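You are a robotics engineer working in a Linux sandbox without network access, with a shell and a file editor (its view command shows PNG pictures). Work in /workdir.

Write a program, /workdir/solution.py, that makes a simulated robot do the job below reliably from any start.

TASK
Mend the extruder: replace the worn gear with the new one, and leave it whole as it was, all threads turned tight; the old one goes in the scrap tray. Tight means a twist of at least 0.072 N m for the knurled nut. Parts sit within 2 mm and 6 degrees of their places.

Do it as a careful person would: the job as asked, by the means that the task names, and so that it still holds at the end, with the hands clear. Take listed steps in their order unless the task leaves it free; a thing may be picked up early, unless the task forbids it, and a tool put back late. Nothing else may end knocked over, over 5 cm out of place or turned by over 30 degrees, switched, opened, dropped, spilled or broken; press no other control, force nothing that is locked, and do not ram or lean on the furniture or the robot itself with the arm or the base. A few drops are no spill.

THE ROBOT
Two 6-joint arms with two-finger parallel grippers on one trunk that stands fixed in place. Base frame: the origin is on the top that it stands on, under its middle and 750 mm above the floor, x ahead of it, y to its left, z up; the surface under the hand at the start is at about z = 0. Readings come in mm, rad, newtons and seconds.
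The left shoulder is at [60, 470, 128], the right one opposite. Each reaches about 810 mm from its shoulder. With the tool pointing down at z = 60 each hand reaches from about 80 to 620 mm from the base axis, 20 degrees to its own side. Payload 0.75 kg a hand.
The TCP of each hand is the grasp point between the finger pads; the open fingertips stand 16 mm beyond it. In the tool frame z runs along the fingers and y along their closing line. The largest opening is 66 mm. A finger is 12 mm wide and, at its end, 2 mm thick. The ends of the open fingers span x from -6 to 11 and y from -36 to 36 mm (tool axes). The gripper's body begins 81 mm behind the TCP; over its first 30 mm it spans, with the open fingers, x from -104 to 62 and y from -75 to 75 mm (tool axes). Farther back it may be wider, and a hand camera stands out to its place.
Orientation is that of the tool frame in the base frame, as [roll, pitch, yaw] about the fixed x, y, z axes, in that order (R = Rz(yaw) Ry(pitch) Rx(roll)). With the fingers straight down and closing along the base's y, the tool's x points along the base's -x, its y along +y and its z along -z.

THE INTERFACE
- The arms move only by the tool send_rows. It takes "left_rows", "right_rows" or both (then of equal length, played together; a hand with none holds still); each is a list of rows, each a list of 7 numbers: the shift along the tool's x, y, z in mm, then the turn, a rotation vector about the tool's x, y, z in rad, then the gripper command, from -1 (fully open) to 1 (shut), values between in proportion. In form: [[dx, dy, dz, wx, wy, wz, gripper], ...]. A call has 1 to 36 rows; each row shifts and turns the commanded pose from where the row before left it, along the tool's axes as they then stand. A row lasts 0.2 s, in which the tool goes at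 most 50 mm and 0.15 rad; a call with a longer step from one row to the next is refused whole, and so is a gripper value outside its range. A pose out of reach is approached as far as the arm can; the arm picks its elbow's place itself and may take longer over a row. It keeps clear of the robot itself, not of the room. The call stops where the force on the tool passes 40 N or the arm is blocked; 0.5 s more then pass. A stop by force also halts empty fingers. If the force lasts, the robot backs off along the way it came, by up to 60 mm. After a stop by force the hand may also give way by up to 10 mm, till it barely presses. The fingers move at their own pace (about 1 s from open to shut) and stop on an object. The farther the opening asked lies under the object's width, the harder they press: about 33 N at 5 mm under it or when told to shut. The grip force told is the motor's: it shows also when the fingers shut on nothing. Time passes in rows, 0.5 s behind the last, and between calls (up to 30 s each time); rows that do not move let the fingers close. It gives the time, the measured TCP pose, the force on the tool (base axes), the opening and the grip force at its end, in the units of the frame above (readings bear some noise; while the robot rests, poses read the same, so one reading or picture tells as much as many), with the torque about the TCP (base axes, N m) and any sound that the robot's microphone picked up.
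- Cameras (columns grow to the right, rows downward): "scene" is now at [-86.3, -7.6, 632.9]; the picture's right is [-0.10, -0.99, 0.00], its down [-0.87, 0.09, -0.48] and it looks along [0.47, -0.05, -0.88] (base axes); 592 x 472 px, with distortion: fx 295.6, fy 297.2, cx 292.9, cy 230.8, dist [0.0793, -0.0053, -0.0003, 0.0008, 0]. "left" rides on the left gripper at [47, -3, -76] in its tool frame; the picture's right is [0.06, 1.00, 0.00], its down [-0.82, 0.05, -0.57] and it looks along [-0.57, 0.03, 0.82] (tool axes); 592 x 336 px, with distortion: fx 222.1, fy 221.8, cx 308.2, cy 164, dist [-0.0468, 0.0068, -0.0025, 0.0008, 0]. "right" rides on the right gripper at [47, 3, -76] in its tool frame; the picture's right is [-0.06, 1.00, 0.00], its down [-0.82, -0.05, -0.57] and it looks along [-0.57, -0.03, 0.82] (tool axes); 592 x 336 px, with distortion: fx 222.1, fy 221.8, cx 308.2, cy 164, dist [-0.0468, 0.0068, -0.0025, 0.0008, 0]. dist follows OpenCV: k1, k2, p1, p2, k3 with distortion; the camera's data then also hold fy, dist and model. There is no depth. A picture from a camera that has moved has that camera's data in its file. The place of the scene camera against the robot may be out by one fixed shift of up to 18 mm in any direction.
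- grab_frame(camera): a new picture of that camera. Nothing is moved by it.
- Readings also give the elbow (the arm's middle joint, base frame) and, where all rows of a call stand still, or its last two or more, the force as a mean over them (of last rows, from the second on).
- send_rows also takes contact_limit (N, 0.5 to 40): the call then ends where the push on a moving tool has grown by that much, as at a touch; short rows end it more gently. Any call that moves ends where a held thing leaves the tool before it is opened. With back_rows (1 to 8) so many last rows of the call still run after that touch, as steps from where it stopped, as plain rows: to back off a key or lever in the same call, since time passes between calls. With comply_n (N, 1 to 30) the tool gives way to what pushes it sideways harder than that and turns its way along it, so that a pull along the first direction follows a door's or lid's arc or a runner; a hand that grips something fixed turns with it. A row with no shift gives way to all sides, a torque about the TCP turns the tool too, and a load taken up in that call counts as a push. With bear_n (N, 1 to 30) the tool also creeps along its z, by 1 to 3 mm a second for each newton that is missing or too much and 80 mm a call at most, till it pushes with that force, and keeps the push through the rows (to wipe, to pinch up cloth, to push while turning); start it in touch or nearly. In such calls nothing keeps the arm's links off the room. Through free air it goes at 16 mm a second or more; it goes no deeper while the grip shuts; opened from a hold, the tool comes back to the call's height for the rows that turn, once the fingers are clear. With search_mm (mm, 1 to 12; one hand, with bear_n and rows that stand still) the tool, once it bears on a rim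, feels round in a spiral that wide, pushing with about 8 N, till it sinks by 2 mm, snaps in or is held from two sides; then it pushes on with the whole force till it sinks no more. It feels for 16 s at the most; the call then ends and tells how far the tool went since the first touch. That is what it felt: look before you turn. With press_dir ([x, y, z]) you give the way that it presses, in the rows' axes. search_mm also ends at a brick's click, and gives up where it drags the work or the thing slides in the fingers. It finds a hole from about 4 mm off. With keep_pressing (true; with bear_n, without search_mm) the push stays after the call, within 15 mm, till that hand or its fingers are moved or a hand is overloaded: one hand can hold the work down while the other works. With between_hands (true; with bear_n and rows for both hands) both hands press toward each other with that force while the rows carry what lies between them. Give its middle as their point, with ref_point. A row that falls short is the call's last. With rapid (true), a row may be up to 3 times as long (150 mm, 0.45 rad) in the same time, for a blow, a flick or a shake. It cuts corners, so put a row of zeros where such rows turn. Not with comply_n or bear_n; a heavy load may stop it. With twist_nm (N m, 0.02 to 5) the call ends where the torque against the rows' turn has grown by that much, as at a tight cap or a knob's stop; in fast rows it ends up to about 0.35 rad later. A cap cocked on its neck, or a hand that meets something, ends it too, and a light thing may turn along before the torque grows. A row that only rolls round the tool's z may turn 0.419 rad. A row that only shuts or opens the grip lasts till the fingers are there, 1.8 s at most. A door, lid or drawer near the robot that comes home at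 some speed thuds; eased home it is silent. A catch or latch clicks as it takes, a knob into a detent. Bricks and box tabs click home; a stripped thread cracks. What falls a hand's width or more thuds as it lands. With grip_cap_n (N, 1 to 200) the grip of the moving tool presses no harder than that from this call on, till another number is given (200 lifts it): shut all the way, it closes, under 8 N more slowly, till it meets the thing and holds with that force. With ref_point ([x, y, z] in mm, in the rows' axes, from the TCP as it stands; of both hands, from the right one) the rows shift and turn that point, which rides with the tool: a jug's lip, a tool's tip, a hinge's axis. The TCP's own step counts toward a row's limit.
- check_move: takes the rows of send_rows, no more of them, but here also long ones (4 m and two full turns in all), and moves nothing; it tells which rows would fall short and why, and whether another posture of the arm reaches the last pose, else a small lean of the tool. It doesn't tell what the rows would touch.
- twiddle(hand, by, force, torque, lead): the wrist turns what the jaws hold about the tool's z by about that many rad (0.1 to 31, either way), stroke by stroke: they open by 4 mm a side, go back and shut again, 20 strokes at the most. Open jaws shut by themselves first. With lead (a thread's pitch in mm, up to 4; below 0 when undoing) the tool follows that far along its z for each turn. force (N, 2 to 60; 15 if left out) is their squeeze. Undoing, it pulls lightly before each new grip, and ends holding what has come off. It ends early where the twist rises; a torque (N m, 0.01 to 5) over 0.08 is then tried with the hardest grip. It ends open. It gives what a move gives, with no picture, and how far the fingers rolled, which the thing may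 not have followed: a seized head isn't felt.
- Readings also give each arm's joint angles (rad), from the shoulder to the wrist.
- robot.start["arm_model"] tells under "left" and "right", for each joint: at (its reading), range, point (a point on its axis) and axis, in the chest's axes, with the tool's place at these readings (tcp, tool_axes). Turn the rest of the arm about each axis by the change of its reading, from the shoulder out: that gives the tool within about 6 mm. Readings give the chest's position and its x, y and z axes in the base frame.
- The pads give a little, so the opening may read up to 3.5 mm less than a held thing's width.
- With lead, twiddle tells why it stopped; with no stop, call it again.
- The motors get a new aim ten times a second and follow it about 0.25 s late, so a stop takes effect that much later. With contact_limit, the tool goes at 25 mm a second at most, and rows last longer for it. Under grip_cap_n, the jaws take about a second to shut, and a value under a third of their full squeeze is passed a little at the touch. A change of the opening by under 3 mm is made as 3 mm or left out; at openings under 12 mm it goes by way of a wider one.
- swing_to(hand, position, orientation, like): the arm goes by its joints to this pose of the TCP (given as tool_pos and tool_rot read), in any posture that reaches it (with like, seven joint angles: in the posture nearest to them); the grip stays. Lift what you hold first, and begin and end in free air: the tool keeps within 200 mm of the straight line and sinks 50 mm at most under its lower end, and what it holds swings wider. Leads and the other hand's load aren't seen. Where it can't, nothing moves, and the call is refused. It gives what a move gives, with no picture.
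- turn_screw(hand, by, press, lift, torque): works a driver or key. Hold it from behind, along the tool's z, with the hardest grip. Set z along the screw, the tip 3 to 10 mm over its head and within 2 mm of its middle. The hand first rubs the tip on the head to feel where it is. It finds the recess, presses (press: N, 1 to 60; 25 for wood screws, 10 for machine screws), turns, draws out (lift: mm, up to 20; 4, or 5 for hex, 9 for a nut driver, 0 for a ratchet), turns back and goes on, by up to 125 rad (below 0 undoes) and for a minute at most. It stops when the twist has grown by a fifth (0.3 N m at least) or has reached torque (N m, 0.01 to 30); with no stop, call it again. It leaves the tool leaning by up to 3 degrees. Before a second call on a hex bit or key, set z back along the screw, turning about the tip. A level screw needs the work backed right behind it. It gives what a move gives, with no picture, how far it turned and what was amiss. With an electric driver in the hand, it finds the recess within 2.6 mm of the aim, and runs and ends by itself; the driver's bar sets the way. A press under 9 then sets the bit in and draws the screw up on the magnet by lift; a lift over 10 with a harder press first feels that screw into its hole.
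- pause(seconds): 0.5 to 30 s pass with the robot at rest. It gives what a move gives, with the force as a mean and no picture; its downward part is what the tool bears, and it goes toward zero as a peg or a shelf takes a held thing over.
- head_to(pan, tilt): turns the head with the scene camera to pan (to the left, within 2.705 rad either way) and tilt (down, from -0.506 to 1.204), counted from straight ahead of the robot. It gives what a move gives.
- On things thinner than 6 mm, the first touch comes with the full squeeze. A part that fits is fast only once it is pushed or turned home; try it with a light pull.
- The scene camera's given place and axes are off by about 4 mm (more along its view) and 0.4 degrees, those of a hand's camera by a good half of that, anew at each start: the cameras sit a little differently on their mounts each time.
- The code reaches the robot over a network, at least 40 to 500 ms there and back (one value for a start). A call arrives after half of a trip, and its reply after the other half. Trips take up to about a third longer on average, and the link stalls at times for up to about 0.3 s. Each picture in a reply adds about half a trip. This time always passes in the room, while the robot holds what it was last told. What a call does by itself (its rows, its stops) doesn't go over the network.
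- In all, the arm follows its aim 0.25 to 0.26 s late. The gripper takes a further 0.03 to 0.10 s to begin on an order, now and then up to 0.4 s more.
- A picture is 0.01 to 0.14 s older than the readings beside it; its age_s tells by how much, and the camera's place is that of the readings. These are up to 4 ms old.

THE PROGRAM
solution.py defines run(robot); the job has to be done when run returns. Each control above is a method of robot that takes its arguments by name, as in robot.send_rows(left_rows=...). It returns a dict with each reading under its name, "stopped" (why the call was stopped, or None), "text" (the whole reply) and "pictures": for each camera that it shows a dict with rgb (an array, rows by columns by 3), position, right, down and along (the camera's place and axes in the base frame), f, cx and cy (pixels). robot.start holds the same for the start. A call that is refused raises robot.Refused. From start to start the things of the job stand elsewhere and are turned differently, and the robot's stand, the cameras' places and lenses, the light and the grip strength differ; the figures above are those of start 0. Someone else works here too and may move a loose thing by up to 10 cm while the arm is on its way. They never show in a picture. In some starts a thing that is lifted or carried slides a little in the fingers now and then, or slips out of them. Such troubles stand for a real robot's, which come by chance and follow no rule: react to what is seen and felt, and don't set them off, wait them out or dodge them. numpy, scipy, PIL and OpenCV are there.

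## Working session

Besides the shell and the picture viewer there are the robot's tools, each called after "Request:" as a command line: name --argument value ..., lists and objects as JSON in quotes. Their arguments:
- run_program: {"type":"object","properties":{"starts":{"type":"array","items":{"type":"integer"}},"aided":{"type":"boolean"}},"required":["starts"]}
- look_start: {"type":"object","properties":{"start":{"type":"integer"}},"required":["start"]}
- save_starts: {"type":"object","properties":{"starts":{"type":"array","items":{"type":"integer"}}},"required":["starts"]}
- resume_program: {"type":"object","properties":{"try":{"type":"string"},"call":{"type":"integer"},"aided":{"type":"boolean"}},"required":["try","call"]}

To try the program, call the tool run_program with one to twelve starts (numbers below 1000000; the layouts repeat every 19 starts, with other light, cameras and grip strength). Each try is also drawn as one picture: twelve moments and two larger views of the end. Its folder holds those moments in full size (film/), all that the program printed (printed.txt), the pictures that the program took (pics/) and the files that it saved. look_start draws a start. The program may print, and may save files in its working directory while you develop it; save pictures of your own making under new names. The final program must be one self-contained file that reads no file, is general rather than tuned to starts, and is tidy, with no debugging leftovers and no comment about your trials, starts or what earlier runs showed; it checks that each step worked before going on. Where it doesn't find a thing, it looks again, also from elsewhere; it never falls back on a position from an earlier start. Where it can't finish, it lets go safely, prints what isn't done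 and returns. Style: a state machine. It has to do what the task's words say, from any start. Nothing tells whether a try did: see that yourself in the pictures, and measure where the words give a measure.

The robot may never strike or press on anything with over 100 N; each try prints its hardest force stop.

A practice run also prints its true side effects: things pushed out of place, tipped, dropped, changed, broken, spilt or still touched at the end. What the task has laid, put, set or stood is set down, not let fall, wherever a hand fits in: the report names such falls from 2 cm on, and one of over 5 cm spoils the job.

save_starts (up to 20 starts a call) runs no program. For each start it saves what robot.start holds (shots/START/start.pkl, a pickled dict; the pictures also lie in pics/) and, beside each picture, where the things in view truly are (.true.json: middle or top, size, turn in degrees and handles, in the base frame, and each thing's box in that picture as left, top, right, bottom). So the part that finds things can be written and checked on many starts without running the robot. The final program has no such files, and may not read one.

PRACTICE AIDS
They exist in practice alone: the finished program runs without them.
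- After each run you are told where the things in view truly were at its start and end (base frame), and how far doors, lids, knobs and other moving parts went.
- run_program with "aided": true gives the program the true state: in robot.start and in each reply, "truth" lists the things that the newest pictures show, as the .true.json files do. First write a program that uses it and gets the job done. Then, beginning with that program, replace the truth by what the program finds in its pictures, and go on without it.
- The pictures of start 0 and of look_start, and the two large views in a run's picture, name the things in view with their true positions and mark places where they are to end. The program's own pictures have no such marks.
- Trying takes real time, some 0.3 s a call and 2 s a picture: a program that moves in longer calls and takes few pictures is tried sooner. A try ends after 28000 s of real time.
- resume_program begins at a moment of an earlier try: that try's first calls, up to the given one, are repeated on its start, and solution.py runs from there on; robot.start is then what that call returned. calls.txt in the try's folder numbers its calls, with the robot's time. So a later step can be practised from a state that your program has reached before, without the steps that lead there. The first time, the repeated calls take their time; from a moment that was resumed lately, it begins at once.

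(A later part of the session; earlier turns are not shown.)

```bash
cd /workdir; cat -n src/d_arm.py
```

```text
     1	# ---------------------------------------------------------------- the arms
     2	
     3	JOINTS = [0, 1, 3, 4, 5, 6]                         # the six that move, among the seven readings
     4	STIFFNESS = np.array([47, 265, 227, 45, 80, 10.4])      # N m / rad
     5	TRAIL = np.array([4.5, 9, 8.5, 2.5, 2.5, 5]) / 1000     # how far friction holds each joint back, 320 mm out
     6	WRIST_RANGE = 2.95
     7	EASY_JOINTS = np.array([[-2.9, -1.6, 0.4, -1.3, 0.5, -2.8], [2.9, 1.05, 2.8, 1.3, 2.0, 2.8]])
     8	REACH = 560                                         # from the shoulder's axis, with the fingers down
     9	STRETCH = 595                                       # from the shoulder to the wrist
    10	MAST = np.array([15, 0])
    11	PAD = np.array([0, 0, 11])                          # where the fingertips hold, in the tool frame
    12	HARD, FIRM, SOFT = 200, 20, 12                      # caps on the grip, N
    13	LIGHT, BLOCKED = 7, 18                              # force readings that tell a touch, and an obstacle, from friction
    14	WIDEST = 66
    15	ALL_ROUND = np.arange(24) * np.pi / 12
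    16	LEANS = np.radians([-30, 0, 38])                    # how the hand can lean with its fingertips on the bench
    17	MOST_ROWS = 36
    18	REST = 3                                            # rows after which the joints have stopped creeping
    19	CRUISE = 135                                        # a TCP height at which a held part clears the extruder
    20	CARRY = 62                                          # and one at which it clears the trays and the loose parts
    21	LANE = 170                                          # how far ahead a hand can turn between the mast and the back row
    22	
    23	# A finger's outline as its hand's camera sees it, from the root over the tip; y counts from the pad.
    24	FINGER = np.array([[17.87, 24.7, -34.5], [8.6, 0.23, 16], [-1.37, -0.1, 15.07], [-27.15, 7.1, -54.2]])
    25	FINGER_HULL = np.array([[9.5, -1, 18], [-4, -1, 18], [-31, -1, -60], [20, -1, -55], [9.5, 3, 18], [20, 40, -55]])
    26	BOTH_FINGERS = np.vstack([(FINGER_HULL + [0, 8, 0]) * [1, side, 1] for side in (1, -1)])
    27	
    28	# The gripper's body is a cross of rail, bracket and camera: its corners in the tool frame.
    29	BODY = np.array([[-104, -20, -81], [-104, 20, -81], [-30, 75, -81], [30, 75, -81], [62, 20, -65], [62, -20, -65],
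    30	                 [30, -75, -81], [-30, -75, -81]])
    31	
    32	
    33	def hand_outline(gap):
    34	    """Points on the edges of the fingers and all over the gripper's body, with a margin, in the tool frame."""
    35	    rims = [(FINGER + [0, gap / 2 + 2, 0]) * [1, side, 1] for side in (1, -1)]
    36	    rims += [BODY * [size, size, 1] + [0, 0, 3] for size in (1.05, 0.85, 0.65)]
    37	    return np.vstack([np.linspace(a, b, 12) for rim in rims for a, b in zip(rim, np.roll(rim, -1, 0))])
    38	
    39	
    40	def back_limit(y, z):
    41	    """How far ahead the air is free: the leaflet on the right leans away, the equipment beside it stands upright."""
    42	    return BACK_ROW + np.clip(0.58 * (z - 85), 0, 30 + 3 * max(-50 - y, 0))
    43	
    44	
    45	def hand(p, heading):
    46	    """The tool pointing down at p, with its camera looking along the heading."""
    47	    return pose(turn([0, 0, heading]) @ np.diag([-1.0, 1, -1]), p)
    48	
    49	
    50	def leaning(p, heading, lean):
    51	    """The tool with its fingertips at p, swung up from pointing down toward the heading."""
    52	    T = hand([0, 0, 0], heading) @ pose(turn([0, -lean, 0]))
    53	    return pose(T[:3, :3], p - app(T, PAD + [3.6, 0, 0]))
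    54	
    55	
    56	class Chain:
    57	    """The kinematics of an arm."""
    58	
    59	    def __init__(self, model, chest):
    60	        self.zero = np.array(model['at'])[JOINTS]
    61	        self.points = np.array(model['point'])[JOINTS] + chest
    62	        self.axes = unit(np.array(model['axis'])[JOINTS])
    63	        self.home = pose(turn(rotvec(np.array(model['tool_axes']).T)), np.array(model['tcp']) + chest)
    64	
    65	    def links(self, q):
    66	        T, points, axes = np.eye(4), [], []
    67	        for point, axis, R in zip(self.points, self.axes, turn(self.axes * (q - self.zero)[:, None])):
    68	            points.append(app(T, point))
    69	            axes.append(T[:3, :3] @ axis)
    70	            T = T @ pose(R, point - R @ point)
    71	        return T @ self.home, np.array(points), np.array(axes)
    72	
    73	    def tool(self, q):
    74	        return self.links(q)[0]
    75	
    76	    def solve(self, target, q):
    77	        for _ in range(40):
    78	            T, points, axes = self.links(q)
    79	            error = np.r_[target[:3, 3] - T[:3, 3], 200 * rotvec(target[:3, :3] @ T[:3, :3].T)]
    80	            if np.abs(error).max() < 1e-3:
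    81	                return q
    82	            J = np.c_[np.cross(axes, T[:3, 3] - points), 200 * axes].T
    83	            step = np.linalg.solve(J.T @ J + np.eye(6), J.T @ error)
    84	            q = q + step * min(1, 0.5 / np.abs(step).max())
    85	        raise Trouble('a pose is out of reach')
    86	
    87	
    88	class Arm:
    89	    """An arm with its hand and camera.
    90	
    91	    The true joint angles are the readings plus offset, which a survey finds. The joints are soft:
    92	    each order leads the aim by the droop, by the friction and by what a wanted push takes.
    93	    """
    94	
    95	    def __init__(self, robot, side):
    96	        self.robot, self.side = robot, side
    97	        self.sign = 1 if side == 'left' else -1
    98	        self.chain = Chain(robot.start['arm_model'][side], robot.start['chest position'])
    99	        self.shoulder = self.chain.points[1]
   100	        self.posts = {'mast': (MAST, 32, np.inf), 'foot': (self.shoulder, 80, np.inf)}
   101	        self.offset, self.droop = np.zeros(6), np.zeros(6)
   102	        mount = turn(np.radians([-26.89, -28.51, 90.23]))
   103	        if side == 'left':
   104	            mount = np.diag([1, -1, 1]) @ mount @ np.diag([-1, 1, 1])
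   105	        self.eye = pose(mount, [47, -2.8 * self.sign, -76.1])
   106	        self.balance, self.surveyed = None, False
   107	        self.command, self.part, self.hold, self.sounds = -1.0, None, None, ''
   108	        self.other = None
   109	        self.start_anew(robot.start)
   110	
   111	    def start_anew(self, reply):
   112	        """At the start and after any stop, an arm aims at the place where it is."""
   113	        self.read(reply)
   114	        self.aim, self.sent, self.push = self.q, self.q, np.zeros(3)
   115	
   116	    def read(self, reply):
   117	        def value(name):
   118	            return reply[f'{self.side}_{name}']
   119	
   120	        reading = pose(Rotation.from_euler('xyz', value('tool_rot')).as_matrix(), value('tool_pos'))
   121	        self.q = self.chain.solve(reading, np.array(value('joint angles'))[JOINTS])
   122	        self.gap, self.force, self.moment = value('finger_gap'), np.array(value('contact_force')), value('moment')[2]
   123	        self.sounds += str(reply.get('heard') or '')
   124	
   125	    def tool(self):
   126	        return self.chain.tool(self.q + self.offset)
   127	
   128	    def aimed(self):
   129	        return self.chain.tool(self.aim + self.offset)
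   130	
   131	    # ---- room
   132	
   133	    def bearing(self, p):
   134	        return np.arctan2(p[1] - self.shoulder[1], p[0] - self.shoulder[0])
   135	
   136	    def unwound(self, T):
   137	        """The tool's heading, counted on from the one at which the wrist is in the middle of its range."""
   138	        middle = self.bearing(T[:3, 3])
   139	        return middle + wrap(yaw_of(T) - middle)
   140	
   141	    def reaches(self, p):
   142	        return 170 < apart(p, self.shoulder) < REACH
   143	
   144	    def room(self, T, snug=False):
   145	        """How far the hand and the forearm stay from the back row and the posts, and the wrist from its stops.
   146	
   147	        A snug pose may come close to the extruder; the caller checks that against its true shape.
   148	        """
   149	        def clearance(outline, post):
   150	            return -cv2.pointPolygonTest(np.float32(outline)[:, :2].copy(), (float(post[0]), float(post[1])), True)
   151	
   152	        corners, wrist = app(T, BODY), app(T, [0, 0, -200])
   153	        if np.linalg.norm(wrist - self.shoulder) > STRETCH:
   154	            return -100
   155	        back = min(back_limit(y, z) - x for x, y, z in (*corners, wrist + [45, 0, 0]))
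   156	        posts = [clearance(corners, post) - radius for name, (post, radius, height) in self.posts.items()
   157	                 if corners[:, 2].min() < height and not (snug and name == 'extruder')]
   158	        forearm = clearance([T[:3, 3], wrist, self.shoulder, wrist], MAST) - 65
   159	        stops = 300 * (WRIST_RANGE - abs(self.unwound(T) - self.bearing(T[:3, 3])))
   160	        return min(back, forearm, stops, *posts)
   161	
   162	    def slack(self, T):
   163	        """How far the joints stay from their ends and from stretching out in a leaning pose, as mm at the hand."""
   164	        if T[2, 2] < -0.98:
   165	            return np.inf
   166	        bearing = self.bearing(T[:3, 3])
   167	        waist, wrist = -self.sign * np.array([bearing, bearing - self.unwound(T)])
   168	        try:
   169	            q = self.chain.solve(T, np.array([waist, 0.3, 1.5, 0, 1.3, wrist]))
   170	        except Trouble:
   171	            return -np.inf
   172	        return 200 * np.minimum(q - EASY_JOINTS[0], EASY_JOINTS[1] - q).min()
   173	
   174	    def ease(self, T):
   175	        room = self.room(T)
   176	        return room if room < 0 else min(room, self.slack(T))
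   177	
   178	    def winding(self, T):
   179	        return abs(self.unwound(T) - self.unwound(self.aimed()))
   180	
   181	    def merit(self, T):
   182	        """The best tool pose is one with ample room that takes little turning."""
   183	        return min(self.ease(T), 35) - 2 * self.winding(T)
   184	
   185	    def best(self, poses):
   186	        return max(poses, key=self.merit)
   187	
   188	    def facing(self, p):
   189	        """The tool pointing down at p, in the best heading."""
   190	        return self.best([hand(p, heading) for heading in ALL_ROUND])
   191	
   192	    def sweep(self, p, longest=22):
   193	        """The lowest heading and the length of the longest stroke at p that has room."""
   194	        middle = self.bearing(p)
   195	        headings = middle + np.arange(-11, 12) * np.pi / 12.5
   196	        rooms = np.array([min(self.room(hand(p, heading)), 25) for heading in headings])
   197	        first, steps = max(((first, steps) for steps in range(6, longest + 1) for first in range(len(headings) - steps)),
   198	                           key=lambda s: rooms[s[0]:s[0] + s[1] + 1].min() + 1.5 * s[1] - 0.1 * abs(s[0] + s[1] / 2 - 11))
   199	        return headings[first], headings[first + steps] - headings[first]
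   200	
   201	    # ---- moves
   202	
   203	    def send(self, rows, order, **options):
   204	        """Plays rows that lead to the joint order. True if a twist that was asked for has ended them."""
   205	        rows = [[float(value) for value in row] for row in rows]
   206	        reply = self.robot.send_rows(**{f'{self.side}_rows': rows}, **options)
   207	        self.read(reply)
   208	        self.sent, self.command, stop = order, rows[-1][6], reply['stopped']
   209	        if 'out of reach' in reply['text'] and np.abs(self.q - order).max() > 0.08:
   210	            stop = 'it fell short'
   211	        if stop:
   212	            reply = self.robot.pause(seconds=1)
   213	            self.start_anew(reply)
   214	            self.other.start_anew(reply)
   215	        if self.has_lost_part():
   216	            raise Slipped(f'the {self.part.name} has slipped out')
   217	        if stop and not ('twist_nm' in options and 'torque grew' in stop):
   218	            raise Trouble(f'the {self.side} arm was stopped: {stop}')
   219	        return bool(stop)
   220	
   221	    def has_lost_part(self):
   222	        return self.part is not None and self.gap < self.part.width - 8
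   223	
   224	    def order(self, aim, way, lead=1):
   225	        """The joint order that brings the joints to aim, each from the side that way tells."""
   226	        T, points, axes = self.chain.links(aim + self.offset)
   227	        trail = TRAIL * [1, apart(points[4], self.shoulder) / 320, 1, 1, 1, 1]
   228	        torques = np.cross(axes, app(T, PAD) - points) @ self.push / 1000
   229	        return aim - self.droop + lead * trail * np.clip(way / 0.001, -1, 1) + torques / STIFFNESS
   230	
   231	    def obey(self, orders):
   232	        """Sends joint orders, with as many rows for each as its step takes."""
   233	        steps = [self.sent]
   234	        for order in orders:
   235	            step = inv(self.chain.tool(steps[-1])) @ self.chain.tool(order)
   236	            count = int(max(np.linalg.norm(step[:3, 3]) / 45, np.linalg.norm(rotvec(step[:3, :3])) / 0.14,
   237	                            np.abs(order - steps[-1]).max() / 0.3)) + 1
   238	            steps += list(np.linspace(steps[-1], order, count + 1)[1:])
   239	        for first in range(0, len(steps) - 1, MOST_ROWS):
   240	            batch = steps[first:first + MOST_ROWS + 1]
   241	            poses = [self.chain.tool(q) for q in batch]
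   242	            moves = [inv(a) @ b for a, b in zip(poses, poses[1:])]
   243	            self.send([[*D[:3, 3], *rotvec(D[:3, :3]), self.command] for D in moves], batch[-1])
   244	
   245	    def play(self, aims, rest=0):
   246	        orders = [self.order(b, b - a) for a, b in zip([self.aim, *aims], aims)]
   247	        self.aim = aims[-1]
   248	        self.obey(orders + orders[-1:] * rest)
   249	
   250	    def poses(self, start, target, pace):
   251	        """Tool poses on the straight way, with the heading turned the way that the wrist can go."""
   252	        a, b = self.unwound(start), self.unwound(target)
   253	        lean = turn([0, 0, -a]) @ start[:3, :3]
   254	        tip = rotvec(turn([0, 0, -b]) @ target[:3, :3] @ lean.T)
   255	        way = target[:3, 3] - start[:3, 3]
   256	        count = int(np.ceil(max(np.linalg.norm(way) / pace, np.hypot(b - a, np.linalg.norm(tip)) / 0.12, 1)))
   257	        return [pose(turn([0, 0, a + f * (b - a)]) @ turn(f * tip) @ lean, start[:3, 3] + f * way)
   258	                for f in np.arange(1, count + 1) / count]
   259	
   260	    def line(self, *targets, pace=30):
   261	        """The joint aims that lead straight to each target in turn."""
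   262	        start, q, aims = self.aimed(), self.aim + self.offset, []
   263	        for target in targets:
   264	            for T in self.poses(start, target, pace):
   265	                q = self.chain.solve(T, q)
   266	                aims.append(q - self.offset)
   267	            start = target
   268	        return aims
   269	
   270	    def route(self, target):
   271	        """The joint aims that lead to the target over everything on the bench. A part is carried gently and low."""
   272	        start, pace = self.aimed(), 15 if self.part else 30
   273	        if apart(start[:3, 3], target[:3, 3]) < 15 and self.winding(target) < 0.2:
   274	            return self.line(target, pace=pace)
   275	        is_low = self.part is not None and max(start[2, 2], target[2, 2]) < -0.98
   276	
   277	        def aloft(T):
   278	            p, along = T[:3, 3], T[:3, 2]
   279	            if is_low:
   280	                z = np.clip(CRUISE - 3 * (apart(p, self.posts['extruder'][0]) - 85), CARRY, CRUISE)
   281	                return hand([*p[:2], z], yaw_of(T))
   282	            return hand(p + along * max(CRUISE - p[2], 0) / min(along[2], -0.7), yaw_of(T))
   283	
   284	        up, over = aloft(start), aloft(target)
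   285	        lane = [hand([LANE, np.clip(T[1, 3], -250, 250), T[2, 3]], yaw_of(T)) for T in (up, over)]
   286	        ways = [[aloft(T) for a, b in zip(way, way[1:]) for T in self.poses(a, b, 0.99 * pace)]
   287	                for way in ([up, over], [up, *lane, over])]
   288	        return self.line(up, *max(ways, key=lambda way: min(10, *map(self.room, way))), target, pace=pace)
   289	
   290	    def go(self, *targets, pace=30):
   291	        self.play(self.line(*targets, pace=pace))
   292	
   293	    def travel(self, target):
   294	        self.play(self.route(target))
   295	
   296	    def rise(self, z):
   297	        T = self.aimed()
   298	        self.go(shift(z=max(z - T[2, 3], 0)) @ T, pace=15)
   299	
   300	    def settle(self, target, within=0.5, pace=10):
   301	        """Brings the fingertips to within so many mm of the target, as a rule. They must be free."""
   302	        droop, lead, miss = self.droop, np.ones(6), np.zeros(6)
   303	        self.play(self.line(target, pace=pace), REST)
   304	        for attempt in range(14):
   305	            error = app(self.tool(), PAD) - app(target, PAD)
   306	            if np.linalg.norm(self.force) > BLOCKED or np.abs(self.droop - droop).max() > 0.06:
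   307	                break
   308	            self.droop = self.droop + (self.q - self.aim) * (0.4 if attempt else 0.8)
   309	            if np.hypot(*error[:2]) < within * (1 + attempt / 10) and abs(error[2]) < 2 * within:
   310	                return
   311	            has_overshot = np.sign(miss) * (self.aim - self.q) < -0.003
   312	            miss, lead = self.aim - self.q, lead * (1 - 0.3 * has_overshot)
   313	            self.obey([self.order(self.aim, miss / 2, lead)] * REST)
   314	        if np.linalg.norm(error) > 2 + 2 * within or np.linalg.norm(self.force) > BLOCKED:
   315	            self.droop = droop
   316	            raise Trouble(f'the {self.side} hand does not get to its place')
   317	
   318	    def glide(self, dz, step=2.0, limit=LIGHT):
   319	        """Goes up or down step by step. False if it meets the limit (N) on the way."""
   320	        count = int(np.ceil(abs(dz) / step))
   321	        for _ in range(count):
   322	            self.go(shift(z=dz / count) @ self.aimed(), pace=1.5)
   323	            if -np.sign(dz) * self.force[2] > limit:
   324	                return False
   325	        return True
   326	
   327	    def load(self, push):
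   328	        """Changes gently to the orders that make the fingertips press with this force."""
   329	        orders = []
   330	        for self.push in np.linspace(self.push, push, int(np.linalg.norm(push - self.push) / 4) + 2)[1:]:
   331	            orders.append(self.order(self.aim, np.zeros(6)))
   332	        self.obey(orders)
   333	
   334	    def bear(self, force):
   335	        """Makes the fingertips press with this force from where they are."""
   336	        self.aim = self.q
   337	        self.load(force)
   338	        for _ in range(4):
   339	            if np.linalg.norm(force + self.force) > 2.5:
   340	                self.load(self.push + 0.5 * (force + self.force))
   341	
   342	    def relax(self):
   343	        """Takes the strain off the hand where it is."""
   344	        self.aim = self.q
   345	        self.load(np.zeros(3))
   346	
   347	    def tug(self, length, rise):
   348	        """A short sharp pull along the fingers, which ends so far up."""
   349	        order, self.aim = (self.chain.solve(self.chain.tool(q) @ shift(z=-rise), q) for q in (self.sent, self.aim))
   350	        self.send([[0, 0, -length, 0, 0, 0, 1], [0, 0, length - rise, 0, 0, 0, 1]], order, rapid=True)
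   351	
   352	    def roll(self, angle, pace=0.4, **options):
   353	        """Turns the tool about its axis, clockwise from above."""
   354	        count = int(np.clip(np.ceil(abs(angle) / pace), 1, MOST_ROWS))
   355	        change = np.array([0, 0, 0, 0, 0, angle])
   356	        order = self.chain.solve(self.chain.tool(self.sent) @ upright([0, 0, 0], angle), self.sent + change)
   357	        self.aim = self.aim + change
   358	        return self.send([[0, 0, 0, 0, 0, angle / count, self.command]] * count, order, **options)
   359	
   360	    def back_off(self, gap):
   361	        """Opens the fingers to the gap, and draws them back along their length."""
   362	        self.relax()
   363	        self.open(gap)
   364	        self.go(self.aimed() @ shift(z=-15), pace=5)
   365	        self.go(self.aimed() @ shift(z=-35), pace=15)
   366	
   367	    # ---- fingers
   368	
   369	    def open(self, gap):
   370	        self.part = None
   371	        self.send([[0, 0, 0, 0, 0, 0, np.clip(1 - 2 * gap / WIDEST, -1, 1)]], self.sent)
   372	
   373	    def shut(self, width, force=HARD):
   374	        self.send([[0, 0, 0, 0, 0, 0, 1]], self.sent, grip_cap_n=force)
   375	        if self.gap > width + 0.5:
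   376	            self.read(self.robot.pause(seconds=1))
   377	        if not width - 4.5 < self.gap < width + 2:
   378	            raise Trouble(f'the fingers shut to {self.gap:.1f} mm, not {width:.0f} mm')
   379	
   380	    # ---- camera
   381	
   382	    def look(self):
   383	        self.read(self.robot.pause(seconds=0.5))
   384	        view = View(self.robot.grab_frame(camera=self.side)['pictures'][self.side], self.tool() @ self.eye, self.balance)
   385	        view.q, view.gap = self.q, self.gap
   386	        for side in (1, -1):
   387	            view.hide((FINGER_HULL + [0, self.gap / 2, 0]) * [1, side, 1], self.tool())
   388	        return view
   389	
   390	    def hide_in(self, view):
   391	        """Leaves the arm out of another camera's view."""
   392	        T, points, _ = self.chain.links(self.q + self.offset)
   393	        cube = 45 * (2 * np.array(list(np.ndindex(2, 2, 2))) - 1)
   394	        view.hide(np.vstack([BODY * [1.3, 1.3, 1], BODY * [1.3, 1.3, 2], cube * [0.5, 1.1, 0.6]]), T)
   395	        for a, b in zip(points[1:], points[2:]):
   396	            view.hide(np.vstack([a + cube, b + cube]), np.eye(4))
   397	
   398	    def fit_eye(self, views):
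   399	        """Finds how the camera sits on the hand from the fingers' outlines."""
   400	        def outline(gap):
   401	            spans = np.linspace(0.35, 0.96, 30), np.linspace(0.25, 0.75, 8), np.linspace(0.03, 0.85, 40)
   402	            edges = [((a + f[:, None] * (b - a) + [0, gap / 2, 0]) * [1, side, 1],
   403	                      np.tile(unit(b - a) * [side, 1, side], (len(f), 1)))
   404	                     for side in (1, -1) for a, b, f in zip(FINGER, FINGER[1:], spans)]
   405	            return (np.vstack(column) for column in zip(*edges))
   406	
   407	        def pixels(view, P, x):
   408	            return view.project(P, view.camera @ inv(nudged(self.eye, x, np.zeros(3))))
   409	
   410	        x = np.zeros(6)
   411	        for reach in (12, 10, 8, 6, 4, 3, 2, 2):
   412	            sets, weights = [], []
   413	            for view in views:
   414	                P, along = outline(view.gap)
   415	                at = pixels(view, P, x)
   416	                normals = unit(pixels(view, P + 0.1 * along, x) - at)[:, ::-1] * [1, -1]
   417	                seen, strength = view.edges_near(at, normals, np.tile(TINTS['dark'], (len(P), 1)), reach)
   418	                sets.append((view, P, seen, normals))
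   419	                weights.append((strength > 0.9) * 0.45 / len(views))
   420	
   421	            def residuals(x):
   422	                return np.concatenate([((pixels(view, P, x) - seen) * n).sum(1) for view, P, seen, n in sets])
   423	
   424	            x = robust_fit(residuals, x, np.concatenate(weights), np.array([0.005] * 3 + [3, 3, 2.5]), reach)
   425	        self.eye = nudged(self.eye, x, np.zeros(3))
   426	
   427	    def fit_offsets(self, sightings, top, yaw):
   428	        """Finds the joints' offsets from (view, pose) pairs of one thing that stands at this yaw. Returns its pose."""
   429	        seen = [(view.q, inv(view.camera) @ T) for view, T in sightings]
   430	
   431	        def unknowns(x):
   432	            return upright(x[6:9], x[9]), nudged(self.eye, x[10:], np.zeros(3))
   433	
   434	        def residuals(x):
   435	            T, eye = unknowns(x)
   436	            errors = [inv(M) @ inv(self.chain.tool(q + x[:6]) @ eye) @ T for q, M in seen]
   437	            misfit = [np.r_[(app(D, top) - top) / [0.3, 0.3, 0.5], rotvec(D[:3, :3]) / 0.004] for D in errors]
   438	            return np.r_[np.ravel(misfit), x[:6] / np.radians([2, 0.7, 0.7, 4, 4, 4]), x[8] / 0.2,
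   439	                         wrap(x[9] - yaw) / 0.01, x[10:13] / 0.002, x[13:] / 0.25]
   440	
   441	        last = sightings[-1][1]
   442	        start = np.r_[self.offset, last[:2, 3], 0, yaw_of(last), np.zeros(6)]
   443	        result = least_squares(residuals, start, x_scale='jac', loss='soft_l1')
   444	        if np.median(np.abs(result.fun)) > 1.5:
   445	            raise Trouble(f'the views of the {self.side} hand do not agree')
   446	        self.offset, self.surveyed = result.x[:6], True
   447	        T, self.eye = unknowns(result.x)
   448	        return T
   449	
   450	
```

```bash
cd /workdir; cat src/a_head.py src/b_shapes.py
```

```text
"""Mends the extruder: the worn gear is swapped for the new one and goes in the scrap tray.

The job is a state machine (class Job). Each state looks, acts, checks the outcome and names
the next state. Things are found by fitting small solid models to the edges in a picture.
Lengths are in mm, angles in rad, and a pose is a 4 x 4 matrix in the base frame.
"""
from collections import Counter
from contextlib import suppress

import cv2
import numpy as np
from scipy.optimize import least_squares
from scipy.spatial.transform import Rotation


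class Trouble(Exception):
    """A step did not work out; the state that it belongs to may be tried again."""


class Slipped(Trouble):
    """The part has left the fingers."""


# ---------------------------------------------------------------- poses

def turn(vector):
    return Rotation.from_rotvec(vector).as_matrix()


def rotvec(R):
    return Rotation.from_matrix(R).as_rotvec()


def pose(R=np.eye(3), p=(0, 0, 0)):
    T = np.eye(4)
    T[:3, :3], T[:3, 3] = R, p
    return T


def upright(p, yaw=0.0):
    return pose(turn([0, 0, yaw]), p)


def shift(x=0.0, y=0.0, z=0.0):
    return pose(p=(x, y, z))


def inv(T):
    return pose(T[:3, :3].T, -T[:3, :3].T @ T[:3, 3])


def app(T, points):
    return np.asarray(points) @ T[:3, :3].T + T[:3, 3]


def yaw_of(T):
    return np.arctan2(-T[0, 1], T[1, 1])


def wrap(angle):
    return (angle + np.pi) % (2 * np.pi) - np.pi


def unit(vectors):
    return vectors / np.maximum(np.linalg.norm(vectors, axis=-1, keepdims=True), 1e-9)


def apart(a, b):
    """Distance of two points on the bench."""
    return float(np.hypot(a[0] - b[0], a[1] - b[1]))


def nudged(T, x, centre):
    """T turned by x[:3] about its own point centre, and shifted by x[3:] along its own axes."""
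    R = turn(x[:3])
    return T @ pose(R, x[3:] + centre - R @ centre)


def robust_fit(residuals, x, weights, spread, reach):
    """Gauss-Newton steps on six pose numbers; spread is their prior, reach the search range in px."""
    for _ in range(3):
        r = residuals(x)
        J = np.array([(residuals(x + d) - r) / d.sum() for d in np.diag([1e-4] * 3 + [1e-2] * 3)]).T
        w = weights / (1 + (5 * r / reach) ** 2) / (reach / 3) ** 2
        x = x - np.linalg.solve(J.T @ (w[:, None] * J) + np.diag(spread ** -2.0), J.T @ (w * r) + x / spread ** 2)
    return x


# ---------------------------------------------------------------- shapes

class Solid:
    """An upright convex prism or cylinder. Paint 'any' hides things, but gives no edges itself."""

    def __init__(self, paint, z0, z1, outline=None, disc=None, wall=None, weight=1.0):
        self.paint, self.wall, self.weight = paint, wall or paint, weight
        self.z0, self.z1, self.disc = z0, z1, disc
        if disc is not None:
            a = np.arange(20) * np.pi / 10
            outline = np.array(disc[:2]) + 1.006 * disc[2] * np.c_[np.cos(a), np.sin(a)]
        self.outline = np.array(outline, float)
        along = unit(np.roll(self.outline, -1, 0) - self.outline)
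        out = np.c_[along[:, 1], -along[:, 0]]
        walls = np.c_[out, np.zeros(len(out)), -(out * self.outline).sum(1)]
        self.planes = np.vstack([walls, [0, 0, 1, -z1], [0, 0, -1, z0]])
        self.corners = np.vstack([np.c_[self.outline, np.full(len(out), z)] for z in (z0, z1)])

    def edges(self, eye):
        """Points on the edges as seen from eye, and the edges' directions there."""
        points, directions, lines = [], [], []
        if self.disc is None:
            uprights = self.outline
            for a, b in zip(self.outline, np.roll(self.outline, -1, 0)):
                lines += [(np.r_[a, z], np.r_[b, z]) for z in (self.z0, self.z1)]
        else:
            middle, radius = np.array(self.disc[:2], float), self.disc[2]
            a = np.linspace(0, 2 * np.pi, int(10 + 3 * radius), endpoint=False)
            for z in (self.z0, self.z1):
                points.append(np.c_[middle + radius * np.c_[np.cos(a), np.sin(a)], z + 0 * a])
                directions.append(np.c_[-np.sin(a), np.cos(a), 0 * a])
            d = eye[:2] - middle
            a = np.arctan2(d[1], d[0]) + np.array([1, -1]) * np.arccos(radius / max(np.hypot(*d), radius))
            uprights = middle + radius * np.c_[np.cos(a), np.sin(a)]
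        lines += [(np.r_[u, self.z0], np.r_[u, self.z1]) for u in uprights]
        for a, b in lines:
            n = max(1, int(np.linalg.norm(b - a) / 2.2))
            points.append(np.linspace(a, b, n + 2)[1:-1])
            directions.append(np.tile(unit(b - a), (n, 1)))
        return np.vstack(points), np.vstack(directions)


def box(x0, x1, y0, y1, cut=0.0):
    if not cut:
        return [[x0, y0], [x1, y0], [x1, y1], [x0, y1]]
    return [[x0 + cut, y0], [x1 - cut, y0], [x1, y0 + cut], [x1, y1 - cut],
            [x1 - cut, y1], [x0 + cut, y1], [x0, y1 - cut], [x0, y0 + cut]]


def square(half, cut):
    return box(-half, half, -half, half, cut)


# The extruder's frame stands on the bench under the shaft, x along the foot's long side.
STUDS = (np.array([15.5, 15.5]), np.array([-15.5, -15.5]))
FOOT_TOP = 10.3
PLATE_TOP = 53.3
STUD_TIP = 91.0
SHAFT_TIP = 81.0
GEAR_SEAT = 54.0
COVER_SEAT = 73.2
NUT_SEAT = 82.2
THREAD_LENGTH = 4.5
THREAD_PITCH = 0.8
TRAY_FLOOR = 4.0


def spot_on(paint, z, x, y, radius, weight=1.0):
    return Solid(paint, z - 0.1, z + 0.05, disc=(x, y, radius), weight=weight)


def nut_shape(x=0.0, y=0.0, z=0.0):
    return [Solid('dark', z, z + 14.3, disc=(x, y, 8.5)), spot_on('ring', z + 14.3, x, y, 4.3)]


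def new_gear_shape(x=0.0, y=0.0, z=0.0):
    return [Solid('brass', z + 0.5, z + 18, disc=(x, y, 8.87), wall='sheen'),
            spot_on('hole', z + 18, x, y, 2.7), spot_on('hole', z + 0.55, x, y, 2.7)]


def worn_gear_shape(x=0.0, y=0.0, z=0.0):
    return [Solid('grey', z + 6, z + 18, disc=(x, y, 8.9)),
            Solid('bright', z + 2.5, z + 6, disc=(x, y, 9.3), weight=0.5),
            Solid('grey', z, z + 2.5, disc=(x, y, 8.9), weight=0.5),
            spot_on('bore', z + 18, x, y, 3.0), spot_on('bore', z + 0.05, x, y, 3.0)]


def cover_shape(x=0.0, y=0.0, z=0.0):
    plate = Solid('red', z + 0.3, z + 8.8, np.array(square(20.9, 2)) + [x, y])
    return [plate] + [spot_on('hole', z + 8.8, x + u, y + v, 2.7, 0.3) for u, v in ((0, 0), *STUDS)]


def body_shape():
    """The extruder without the parts that come off."""
    solids = [Solid('steel', 0, FOOT_TOP, box(-45, 45, -35, 35), wall='shade', weight=0.5),
              Solid('steel', FOOT_TOP, 18, square(26, 1.5), weight=0),
              Solid('steel', 18, 50.5, square(21, 4), weight=0),
              Solid('red', 50.5, PLATE_TOP, square(20.9, 1.8)),
              Solid('red', 55.8, 61.5, box(-43.2, -5.8, 22, 28.1), weight=0.5),
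              Solid('bright', 56, 61, disc=(-3, 17, 6.45), weight=0.5),
              Solid('any', PLATE_TOP, 62, box(-33, -15, 3, 13), weight=0),
              Solid('any', PLATE_TOP, SHAFT_TIP, disc=(0, 0, 3.2), weight=0)]
    for x, y in STUDS:
        solids += [Solid('red', PLATE_TOP, COVER_SEAT, disc=(x, y, 4.05)),
                   Solid('bright', COVER_SEAT, STUD_TIP - 1, disc=(x, y, 2.5), weight=0.5)]
    return solids


SCRAP_SHAPE = [Solid('red', 0, 20, box(-50, 50, -45, 45, 3))]


def first_hits(solids, eye, rays):
    """For the rays eye + t * ray: the face met first (2k: top of solid k, 2k + 1: its wall, -1: none), and t."""
    face, depth = np.full(len(rays), -1), np.full(len(rays), np.inf)
    for k, solid in enumerate(solids):
        slope = rays @ solid.planes[:, :3].T
        slope[np.abs(slope) < 1e-9] = 1e-9
        t = -(solid.planes[:, :3] @ eye + solid.planes[:, 3]) / slope
        entries = np.where(slope < 0, t, 0)
        enter, leave = entries.max(1), np.where(slope > 0, t, np.inf).min(1)
        hit = (enter < leave) & (enter < depth)
        face[hit], depth[hit] = 2 * k + (entries[hit, -2] < enter[hit]), enter[hit]
    return face, depth


def distance_to(solids, points):
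    """About how far the nearest of the points stays from the solids."""
    return min((points @ solid.planes[:, :3].T + solid.planes[:, 3]).max(1).min() for solid in solids)
```

```bash
cd /workdir; cat -n src/c_view.py
```

```text
     1	# ---------------------------------------------------------------- pictures
     2	
     3	# The open part of the bench lies between its front edge, the row of equipment and the arms' feet.
     4	BENCH_FRONT, BACK_ROW, BENCH_SIDE = -60, 300, 370
     5	
     6	# The direction in RGB along which a paint stands out; where two meet, the later one counts.
     7	TINTS = {paint: unit(np.array(tint, float)) for paint, tint in (
     8	    ('bore', (-1, -1, -1)), ('dark', (-1, -1, -1)), ('ring', (2, 1, -1)), ('brass', (8, 3, -10)), ('red', (2, -1, -1)))}
     9	
    10	# How far a fit may stray from its guess: turns about x, y, z, then shifts.
    11	FREE = np.array([0.1, 0.1, 1, 50, 50, 50])
    12	LEVEL = np.array([0.004, 0.004, 1, 50, 50, 0.6])
    13	STANDING = np.array([0.003, 0.003, 1, 50, 50, 2.0])
    14	
    15	
    16	def ramp(values, low, high):
    17	    return np.clip((values - low) / (high - low), 0, 1).astype(np.float32)
    18	
    19	
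    20	def slopes(change, tints):
    21	    """How strong colour changes are across borders: along the tint where a border has one."""
    22	    return np.where(tints.any(-1), (change * tints).sum(-1), np.linalg.norm(change, axis=-1))
    23	
    24	
    25	def bench_grid(step, z=0.0, beyond=0):
    26	    """Points all over the open part of the bench, and so far beyond it at the back and twice that at the sides."""
    27	    side = BENCH_SIDE + 2 * beyond
    28	    x, y = np.mgrid[BENCH_FRONT:BACK_ROW + beyond:step, -side:side:step]
    29	    return np.stack([x, y, z + 0 * x], -1).astype(float)
    30	
    31	
    32	class View:
    33	    """A picture and the pose of its camera; balance is the gain on each colour that makes the bench grey."""
    34	
    35	    def __init__(self, picture, camera, balance=None):
    36	        self.picture, self.camera = picture, camera
    37	        self.size = np.array(picture['rgb'].shape[1::-1])
    38	        self.hidden = np.zeros(picture['rgb'].shape[:2], np.uint8)
    39	        self.balance = self.bench_balance() if balance is None else balance
    40	        self.rgb = np.float32(picture['rgb'] * self.balance)
    41	        r, g, b = self.rgb.transpose(2, 0, 1)
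    42	        light = self.rgb.max(2) / np.percentile(self.rgb.max(2), 75)
    43	        red = ramp((r - g - np.abs(g - b)) / (r + 25), 0.2, 0.35)
    44	        dark = ramp(light, 0.7, 0.5) * (1 - red)
    45	        brass = ramp((g - b) / (g + 25), 0.1, 0.22) * ramp(r / (g + 1), 0.88, 0.97) * ramp(light, 0.35, 0.5) * (1 - red)
    46	        green = ramp((g - np.maximum(r, b)) / (g + 25), 0.08, 0.16)
    47	        grey = ramp(light, 0.9, 0.7) * (1 - red) * (1 - green)
    48	        self.like = {'red': red, 'dark': dark, 'grey': grey, 'brass': brass, 'ring': brass, 'green': green}
    49	
    50	    def bench_balance(self):
    51	        colours = self.sample(self.picture['rgb'], self.project(bench_grid(10))).reshape(-1, 3)
    52	        value = colours.max(1)
    53	        pale = colours[(value > 70) & (colours.min(1) > 0.6 * value)]
    54	        bench = np.median(pale, 0) if len(pale) > 50 else np.ones(3)
    55	        return bench[1] / bench
    56	
    57	    def project(self, points, T=np.eye(4)):
    58	        """Pixels of points that are given in the frame T."""
    59	        pic, P = self.picture, app(inv(self.camera) @ T, points)
    60	        x, y = (np.clip(P[..., k] / np.maximum(P[..., 2], 1), -2.5, 2.5) for k in (0, 1))
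    61	        k1, k2, p1, p2, k3 = pic['dist']
    62	        r = x * x + y * y
    63	        gain = 1 + r * (k1 + r * (k2 + r * k3))
    64	        return np.stack([pic['f'] * (x * gain + 2 * p1 * x * y + p2 * (r + 2 * x * x)) + pic['cx'],
    65	                         pic['fy'] * (y * gain + p1 * (r + 2 * y * y) + 2 * p2 * x * y) + pic['cy']], -1)
    66	
    67	    def point_at(self, pixel, z):
    68	        """The point at height z that shows at this pixel."""
    69	        pic = self.picture
    70	        K = np.array([[pic['f'], 0, pic['cx']], [0, pic['fy'], pic['cy']], [0, 0, 1]])
    71	        flat = cv2.undistortPoints(np.array([[pixel]], float), K, np.array(pic['dist'], float)).ravel()
    72	        ray = self.camera[:3, :3] @ np.r_[flat, 1]
    73	        return self.camera[:3, 3] + ray * (z - self.camera[2, 3]) / ray[2]
    74	
    75	    def sample(self, image, pixels, beyond=0.0):
    76	        pixels = pixels.astype(np.float32)
    77	        return cv2.remap(image, pixels[..., 0], pixels[..., 1], cv2.INTER_LINEAR, borderValue=(beyond,) * 3)
    78	
    79	    def fill(self, image, points, T, value):
    80	        hull = cv2.convexHull(np.int32(self.project(points, T) * 8))
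    81	        cv2.fillConvexPoly(image, hull, value, cv2.LINE_8, 3)
    82	
    83	    def hide(self, points, T):
    84	        """Leaves out of all fits what lies behind the hull of these points."""
    85	        self.fill(self.hidden, points, T, 1)
    86	
    87	    def patches(self, paint, z, smallest, largest):
    88	        """Middles of the patches of a paint at height z over the open bench, the largest first; areas in mm^2."""
    89	        grid = bench_grid(2, z)
    90	        seen = self.sample(self.like[paint] * (1 - self.hidden), self.project(grid))
    91	        seen = cv2.morphologyEx(np.uint8(seen > 0.35), cv2.MORPH_CLOSE, np.ones((3, 3), np.uint8))
    92	        count, labels, stats, _ = cv2.connectedComponentsWithStats(seen)
    93	        areas = 4 * stats[:, cv2.CC_STAT_AREA]
    94	        return [grid[labels == k].mean(0) * [1, 1, 0] for k in sorted(range(1, count), key=lambda k: -areas[k])
    95	                if smallest < areas[k] < largest]
    96	
    97	    def changes(self, earlier):
    98	        """The points on the bench where a small thing has come since an earlier view from the same place."""
    99	        now, then = (np.log(cv2.GaussianBlur(np.float32(view.picture['rgb']), (0, 0), 1) + 25)
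   100	                     for view in (self, earlier))
   101	        gain = now - then - np.median(now - then, (0, 1))
   102	        darker_or_tinted = np.maximum(gain.max(2) - 2 * gain.min(2), 0) * (gain.min(2) < 0.1)
   103	        grid = bench_grid(3, 8, 40)
   104	        seen = self.sample(darker_or_tinted * (1 - (self.hidden | earlier.hidden)), self.project(grid))
   105	        seen = cv2.GaussianBlur(seen, (0, 0), 1.5) - cv2.GaussianBlur(seen, (0, 0), 8)
   106	        return list(grid[(seen > 0.12) & (seen == cv2.dilate(seen, np.ones((11, 11), np.uint8)))])
   107	
   108	    def free_room(self):
   109	        """Points on the bench, how far the bare bench or tray floor runs on round each, and which are on the tray."""
   110	        grid = bench_grid(2)
   111	        pixels = self.project(grid)
   112	        shade = np.log(cv2.GaussianBlur(self.sample(self.rgb, pixels), (0, 0), 1) + 20)
   113	        rough = np.hypot(*np.gradient(shade, axis=(0, 1))).max(2)
   114	        other = self.like['red'] + self.like['brass'] + self.hidden
   115	        bare = (rough < 0.045) & (self.sample(other, pixels) < 0.5) & (shade.max(2) > np.median(shade.max(2)) - 0.6)
   116	        room = 2 * cv2.distanceTransform(np.pad(np.uint8(bare), 1), cv2.DIST_L2, 5)[1:-1, 1:-1]
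   117	        return grid, room, self.sample(self.like['green'], pixels) > 0.5
   118	
   119	    def is_on_tray(self, p, radius):
   120	        a = np.arange(12) * np.pi / 6
   121	        ring = p + radius * np.c_[np.cos(a), np.sin(a), 0 * a]
   122	        return self.sample(self.like['green'] + self.like['red'], self.project(ring[None])).mean() > 0.5
   123	
   124	    def roughness(self, T, radius, heights):
   125	        """How finely striped the near side of a cylinder is at these heights."""
   126	        eye = app(inv(T), self.camera[:3, 3])
   127	        a = np.arctan2(eye[1], eye[0]) + np.linspace(-1, 1, 24)
   128	        wall = np.array([np.c_[radius * np.cos(a), radius * np.sin(a), z + 0 * a] for z in heights])
   129	        return np.abs(np.diff(np.log(self.sample(self.rgb, self.project(wall, T)).mean((0, 2)) + 5), 2)).mean()
   130	
   131	    def borders(self, solids, T):
   132	        """The model's visible borders between two paints: points, pixels, normals, tints and weights."""
   133	        eye = app(inv(T), self.camera[:3, 3])
   134	        edges = [solid.edges(eye) for solid in solids]
   135	        owner = np.concatenate([[k] * len(points) for k, (points, _) in enumerate(edges)])
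   136	        P, along = (np.vstack(column) for column in zip(*edges))
   137	        rays, pixels = P - eye, self.project(P, T)
   138	        distance, across = np.linalg.norm(rays, axis=1), np.cross(along, rays)
   139	        weights = np.array([solid.weight for solid in solids])[owner]
   140	        column, row = np.clip(pixels, 0, self.size - 1).astype(int).T
   141	        keep = ((pixels > 4) & (pixels < self.size - 5)).all(1) & (self.hidden[row, column] == 0)
   142	        keep &= (weights > 0) & (np.linalg.norm(across, axis=1) > 0.15 * distance)
   143	        P, along, rays, pixels, distance, across, weights, owner = (
   144	            a[keep] for a in (P, along, rays, pixels, distance, unit(across), weights, owner))
   145	        paints = np.array([paint for solid in solids for paint in (solid.paint, solid.wall)] + ['ground'])
   146	        keep, own, sides = np.ones(len(P), bool), np.zeros(len(P), bool), []
   147	        for sign in (1, -1):
   148	            near, t = first_hits(solids, eye, rays + sign * 0.15 * across)
   149	            far, _ = first_hits(solids, eye, rays + sign * across * (1.5 * distance / self.picture['f'])[:, None])
   150	            keep &= ((t - 1) * distance > -2.5) & ((paints[near] == paints[far]) | (paints[near] == 'shade'))
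   151	            own |= near // 2 == owner
   152	            sides.append(paints[near])
   153	        sides = np.array(sides)
   154	        keep &= own & (sides[0] != sides[1]) & (sides != 'any').all(0) & ~np.isin(sides, ['shade', 'ground']).all(0)
   155	        tints = np.zeros((len(P), 3))
   156	        for paint, tint in TINTS.items():
   157	            tints[sides[0] == paint], tints[sides[1] == paint] = tint, -tint
   158	        normals = unit(self.project(P + 0.1 * along, T) - pixels)[:, ::-1] * [1, -1]
   159	        normals *= np.sign(((self.project(P + 0.1 * across, T) - pixels) * normals).sum(1))[:, None]
   160	        return P[keep], pixels[keep], normals[keep], tints[keep], weights[keep]
   161	
   162	    def edges_near(self, pixels, normals, tints, reach):
   163	        """The best edge along each normal within reach px, and its strength from 0 to 1."""
   164	        s = np.arange(-reach - 1, reach + 1.01, 0.5)
   165	        profile = 0
   166	        for aside in (-0.8, 0, 0.8):
   167	            at = (pixels + aside * normals[:, ::-1] * [-1, 1])[:, None] + s[:, None] * normals[:, None]
   168	            at = at.astype(np.float32)
   169	            profile += cv2.remap(self.rgb, at[..., 0], at[..., 1], cv2.INTER_CUBIC, borderMode=cv2.BORDER_REPLICATE) / 3
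   170	        slope = slopes(profile[:, 2:] - profile[:, :-2], tints[:, None])
   171	        before, here, after, s = slope[:, :-2], slope[:, 1:-1], slope[:, 2:], s[2:-2]
   172	        peak = (here >= after) & (here > before) & (here > 4)
   173	        merit = peak * np.sqrt(np.clip(here, 0, 80)) * np.exp(-0.5 * (s / (0.8 * reach)) ** 2)
   174	        best, found = (np.arange(len(pixels)), merit.argmax(1)), merit.max(1) > 0
   175	        bend = np.minimum(before[best] - 2 * here[best] + after[best], -1e-6)
   176	        offset = np.where(found, s[best[1]] + 0.25 * (before[best] - after[best]) / bend, 0)
   177	        return pixels + offset[:, None] * normals, found * np.sqrt(np.clip(here[best] / 25, 0, 1))
   178	
   179	    def fit(self, solids, guess, spread, axes=np.eye(3)):
   180	        """The pose near guess at which the model lies on the picture's edges, and the share of it that does."""
   181	        centre, local = np.array([0, 0, max(solid.z1 for solid in solids) - 10]), guess[:3, :3].T @ axes
   182	
   183	        def moved(x):
   184	            return nudged(guess, np.r_[local @ x[:3], local @ x[3:]], centre)
   185	
   186	        x, T = np.zeros(6), guess
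   187	        for reach in (6, 4, 3, 2, 2):
   188	            P, pixels, normals, tints, weights = self.borders(solids, T)
   189	            if len(P) < 12:
   190	                return guess, 0.0
   191	            seen, strength = self.edges_near(pixels, normals, tints, reach)
   192	
   193	            def residuals(x):
   194	                return ((self.project(P, moved(x)) - seen) * normals).sum(1)
   195	
   196	            x = robust_fit(residuals, x, strength * weights, spread, reach)
   197	            T = moved(x)
   198	        return T, float(weights[(strength > 0) & (np.abs(residuals(x)) < 0.8)].sum() / weights.sum())
   199	
   200	    def likeness(self, solids, T):
   201	        """How surely a small part shows at T (1 and more is sure), and the count of its edges.
   202	
   203	        A bright colour speaks for a part. A dull one may be a shadow's, so its edges have to be crisp.
   204	        """
   205	        _, pixels, normals, tints, weights = self.borders(solids, T)
   206	        if weights.sum() < 25:
   207	            return 0.0, 0
   208	        seen, strength = self.edges_near(pixels, normals, tints, 2)
   209	        is_near = np.linalg.norm(seen - pixels, axis=1) < 0.8
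   210	        inside = np.zeros_like(self.hidden)
   211	        self.fill(inside, solids[0].corners, T, 1)
   212	        around = cv2.dilate(inside, np.ones((9, 9), np.uint8)) - cv2.dilate(inside, np.ones((3, 3), np.uint8))
   213	        paint = solids[0].paint
   214	        within, without = (cv2.mean(self.like[paint], mask & (1 - self.hidden))[0] for mask in (inside, around))
   215	        if paint in ('red', 'brass'):
   216	            return np.average(is_near * strength ** 2, weights=weights) + (within - without) / 2, weights.sum()
   217	        narrow, wide = (self.steps(self.rgb, seen[None], s * normals, tints)[0] for s in (0.7, 3.5))
   218	        is_crisp = is_near & (narrow > np.maximum(8, 0.42 * wide))
   219	        return 0.2 + np.average(is_crisp, weights=weights) + (within - without) / 4, weights.sum()
   220	
   221	    def steps(self, image, pixels, across, tints):
   222	        """How strongly the colour changes from one side of each pixel to the other; 0 where that is not seen."""
   223	        ahead, behind = (self.sample(image, pixels + sign * across, np.nan) for sign in (1, -1))
   224	        return np.nan_to_num(slopes(ahead - behind, tints))
   225	
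   226	    def snap(self, solids, guess, radius):
   227	        """The guess, shifted over the bench by up to radius to where its borders meet the sharpest edges."""
   228	        _, pixels, normals, tints, weights = self.borders(solids, guess)
   229	        if len(pixels) < 12:
   230	            return guess
   231	        middle = app(guess, solids[0].corners.mean(0))
   232	        reach = min(int(radius * self.picture['f'] / np.linalg.norm(middle - self.camera[:3, 3])) + 1, 60)
   233	        shifts = np.mgrid[-reach:reach + 1, -reach:reach + 1].reshape(2, -1).T
   234	        shown = np.where(self.hidden[..., None], np.float32(np.nan), self.rgb)
   235	        steps = self.steps(shown, pixels + shifts[:, None], 0.7 * normals, tints)
   236	        best = shifts[(np.clip(steps, 0, 50) @ weights).argmax()]
   237	        return pose(p=self.point_at(self.project(middle) + best, middle[2]) - middle) @ guess
   238	
   239	    def match(self, solids, guess, radius, count=1):
   240	        """The places within radius of guess where the model's colours show best: (merit, pose) each."""
   241	        paints = sorted({solid.paint for solid in solids} & set(self.like))
   242	        labels = np.zeros(self.rgb.shape[:2], np.uint8)
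   243	        for solid in sorted(solids, key=lambda solid: solid.z1):
   244	            self.fill(labels, solid.corners, guess, paints.index(solid.paint) + 1 if solid.paint in paints else 0)
   245	        if not labels.any():
   246	            return []
   247	        top = app(guess, [0, 0, max(solid.z1 for solid in solids if solid.paint in paints)])
   248	        scale = self.picture['f'] / np.linalg.norm(top - self.camera[:3, 3])
   249	        reach, rim = int(radius * scale) + 2, np.ones((2 * int(4 * scale) + 3,) * 2, np.uint8)
   250	        x, y, w, h = cv2.boundingRect(cv2.dilate(labels, rim))
   251	        merit, total = np.zeros((2 * reach + 1,) * 2, np.float32), 0
   252	        for k, paint in enumerate(paints):
   253	            inside = np.uint8(labels[y:y + h, x:x + w] == k + 1)
   254	            around = cv2.dilate(inside, rim) - inside
   255	            if inside.any() and around.any():
   256	                stencil = np.float32(inside / inside.sum() - around / around.sum())
   257	                seen = np.pad(self.like[paint] * (1 - self.hidden), reach)[y:y + h + 2 * reach, x:x + w + 2 * reach]
   258	                weight = np.sqrt(inside.sum()) * (0.5 if paint == 'dark' else 1)
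   259	                merit += weight * cv2.matchTemplate(seen, stencil, cv2.TM_CCORR)
   260	                total += weight
   261	        places = []
   262	        for _ in range(count):
   263	            _, best, _, at = cv2.minMaxLoc(merit / max(total, 1))
   264	            there = self.point_at(self.project(top) + at - reach, top[2])
   265	            places.append((best, pose(p=there - top) @ guess))
   266	            cv2.circle(merit, at, len(rim), 0, -1)
   267	        return places
   268	
   269	    def find(self, solids, guesses, radius, spread, tries=4):
   270	        """The best fit of the model within radius of any of the guesses: pose and share."""
   271	        count = -(-tries // len(guesses)) if radius > 25 else 1
   272	        places = sorted((place for guess in guesses for place in self.match(solids, guess, radius, count)),
   273	                        key=lambda place: -place[0])
   274	        best = guesses[0], 0.0
   275	        for merit, T in places[:tries]:
   276	            if merit > 0.2:
   277	                for _, closer in self.match(solids, T, 8):
   278	                    best = max(best, self.fit(solids, closer, spread), key=lambda fit: fit[1])
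   279	        return best
   280	
   281	
   282	def surest(views, solids, guesses):
   283	    """Fits a small part near each guess (pose, radius, least likeness). The pose that is borne out best, or None."""
   284	    best, most = None, 0
   285	    for guess, radius, least in guesses:
   286	        fits = [view.fit(solids, view.snap(solids, guess, radius), STANDING)[0] for view in views]
   287	        likeness, edges = np.array([view.likeness(solids, T) for view, T in zip(views, fits)]).T
   288	        middles, surplus = [app(T, solids[0].corners.mean(0)) for T in fits], np.maximum(likeness - least + 0.2, 0)
   289	        first = (surplus * edges).argmax()
   290	        surplus *= [apart(middle, middles[first]) < 5 for middle in middles]
   291	        if surplus.mean() > 0.2 and surplus @ edges > most:
   292	            best, most = fits[first], surplus @ edges
   293	    return best
   294	
```

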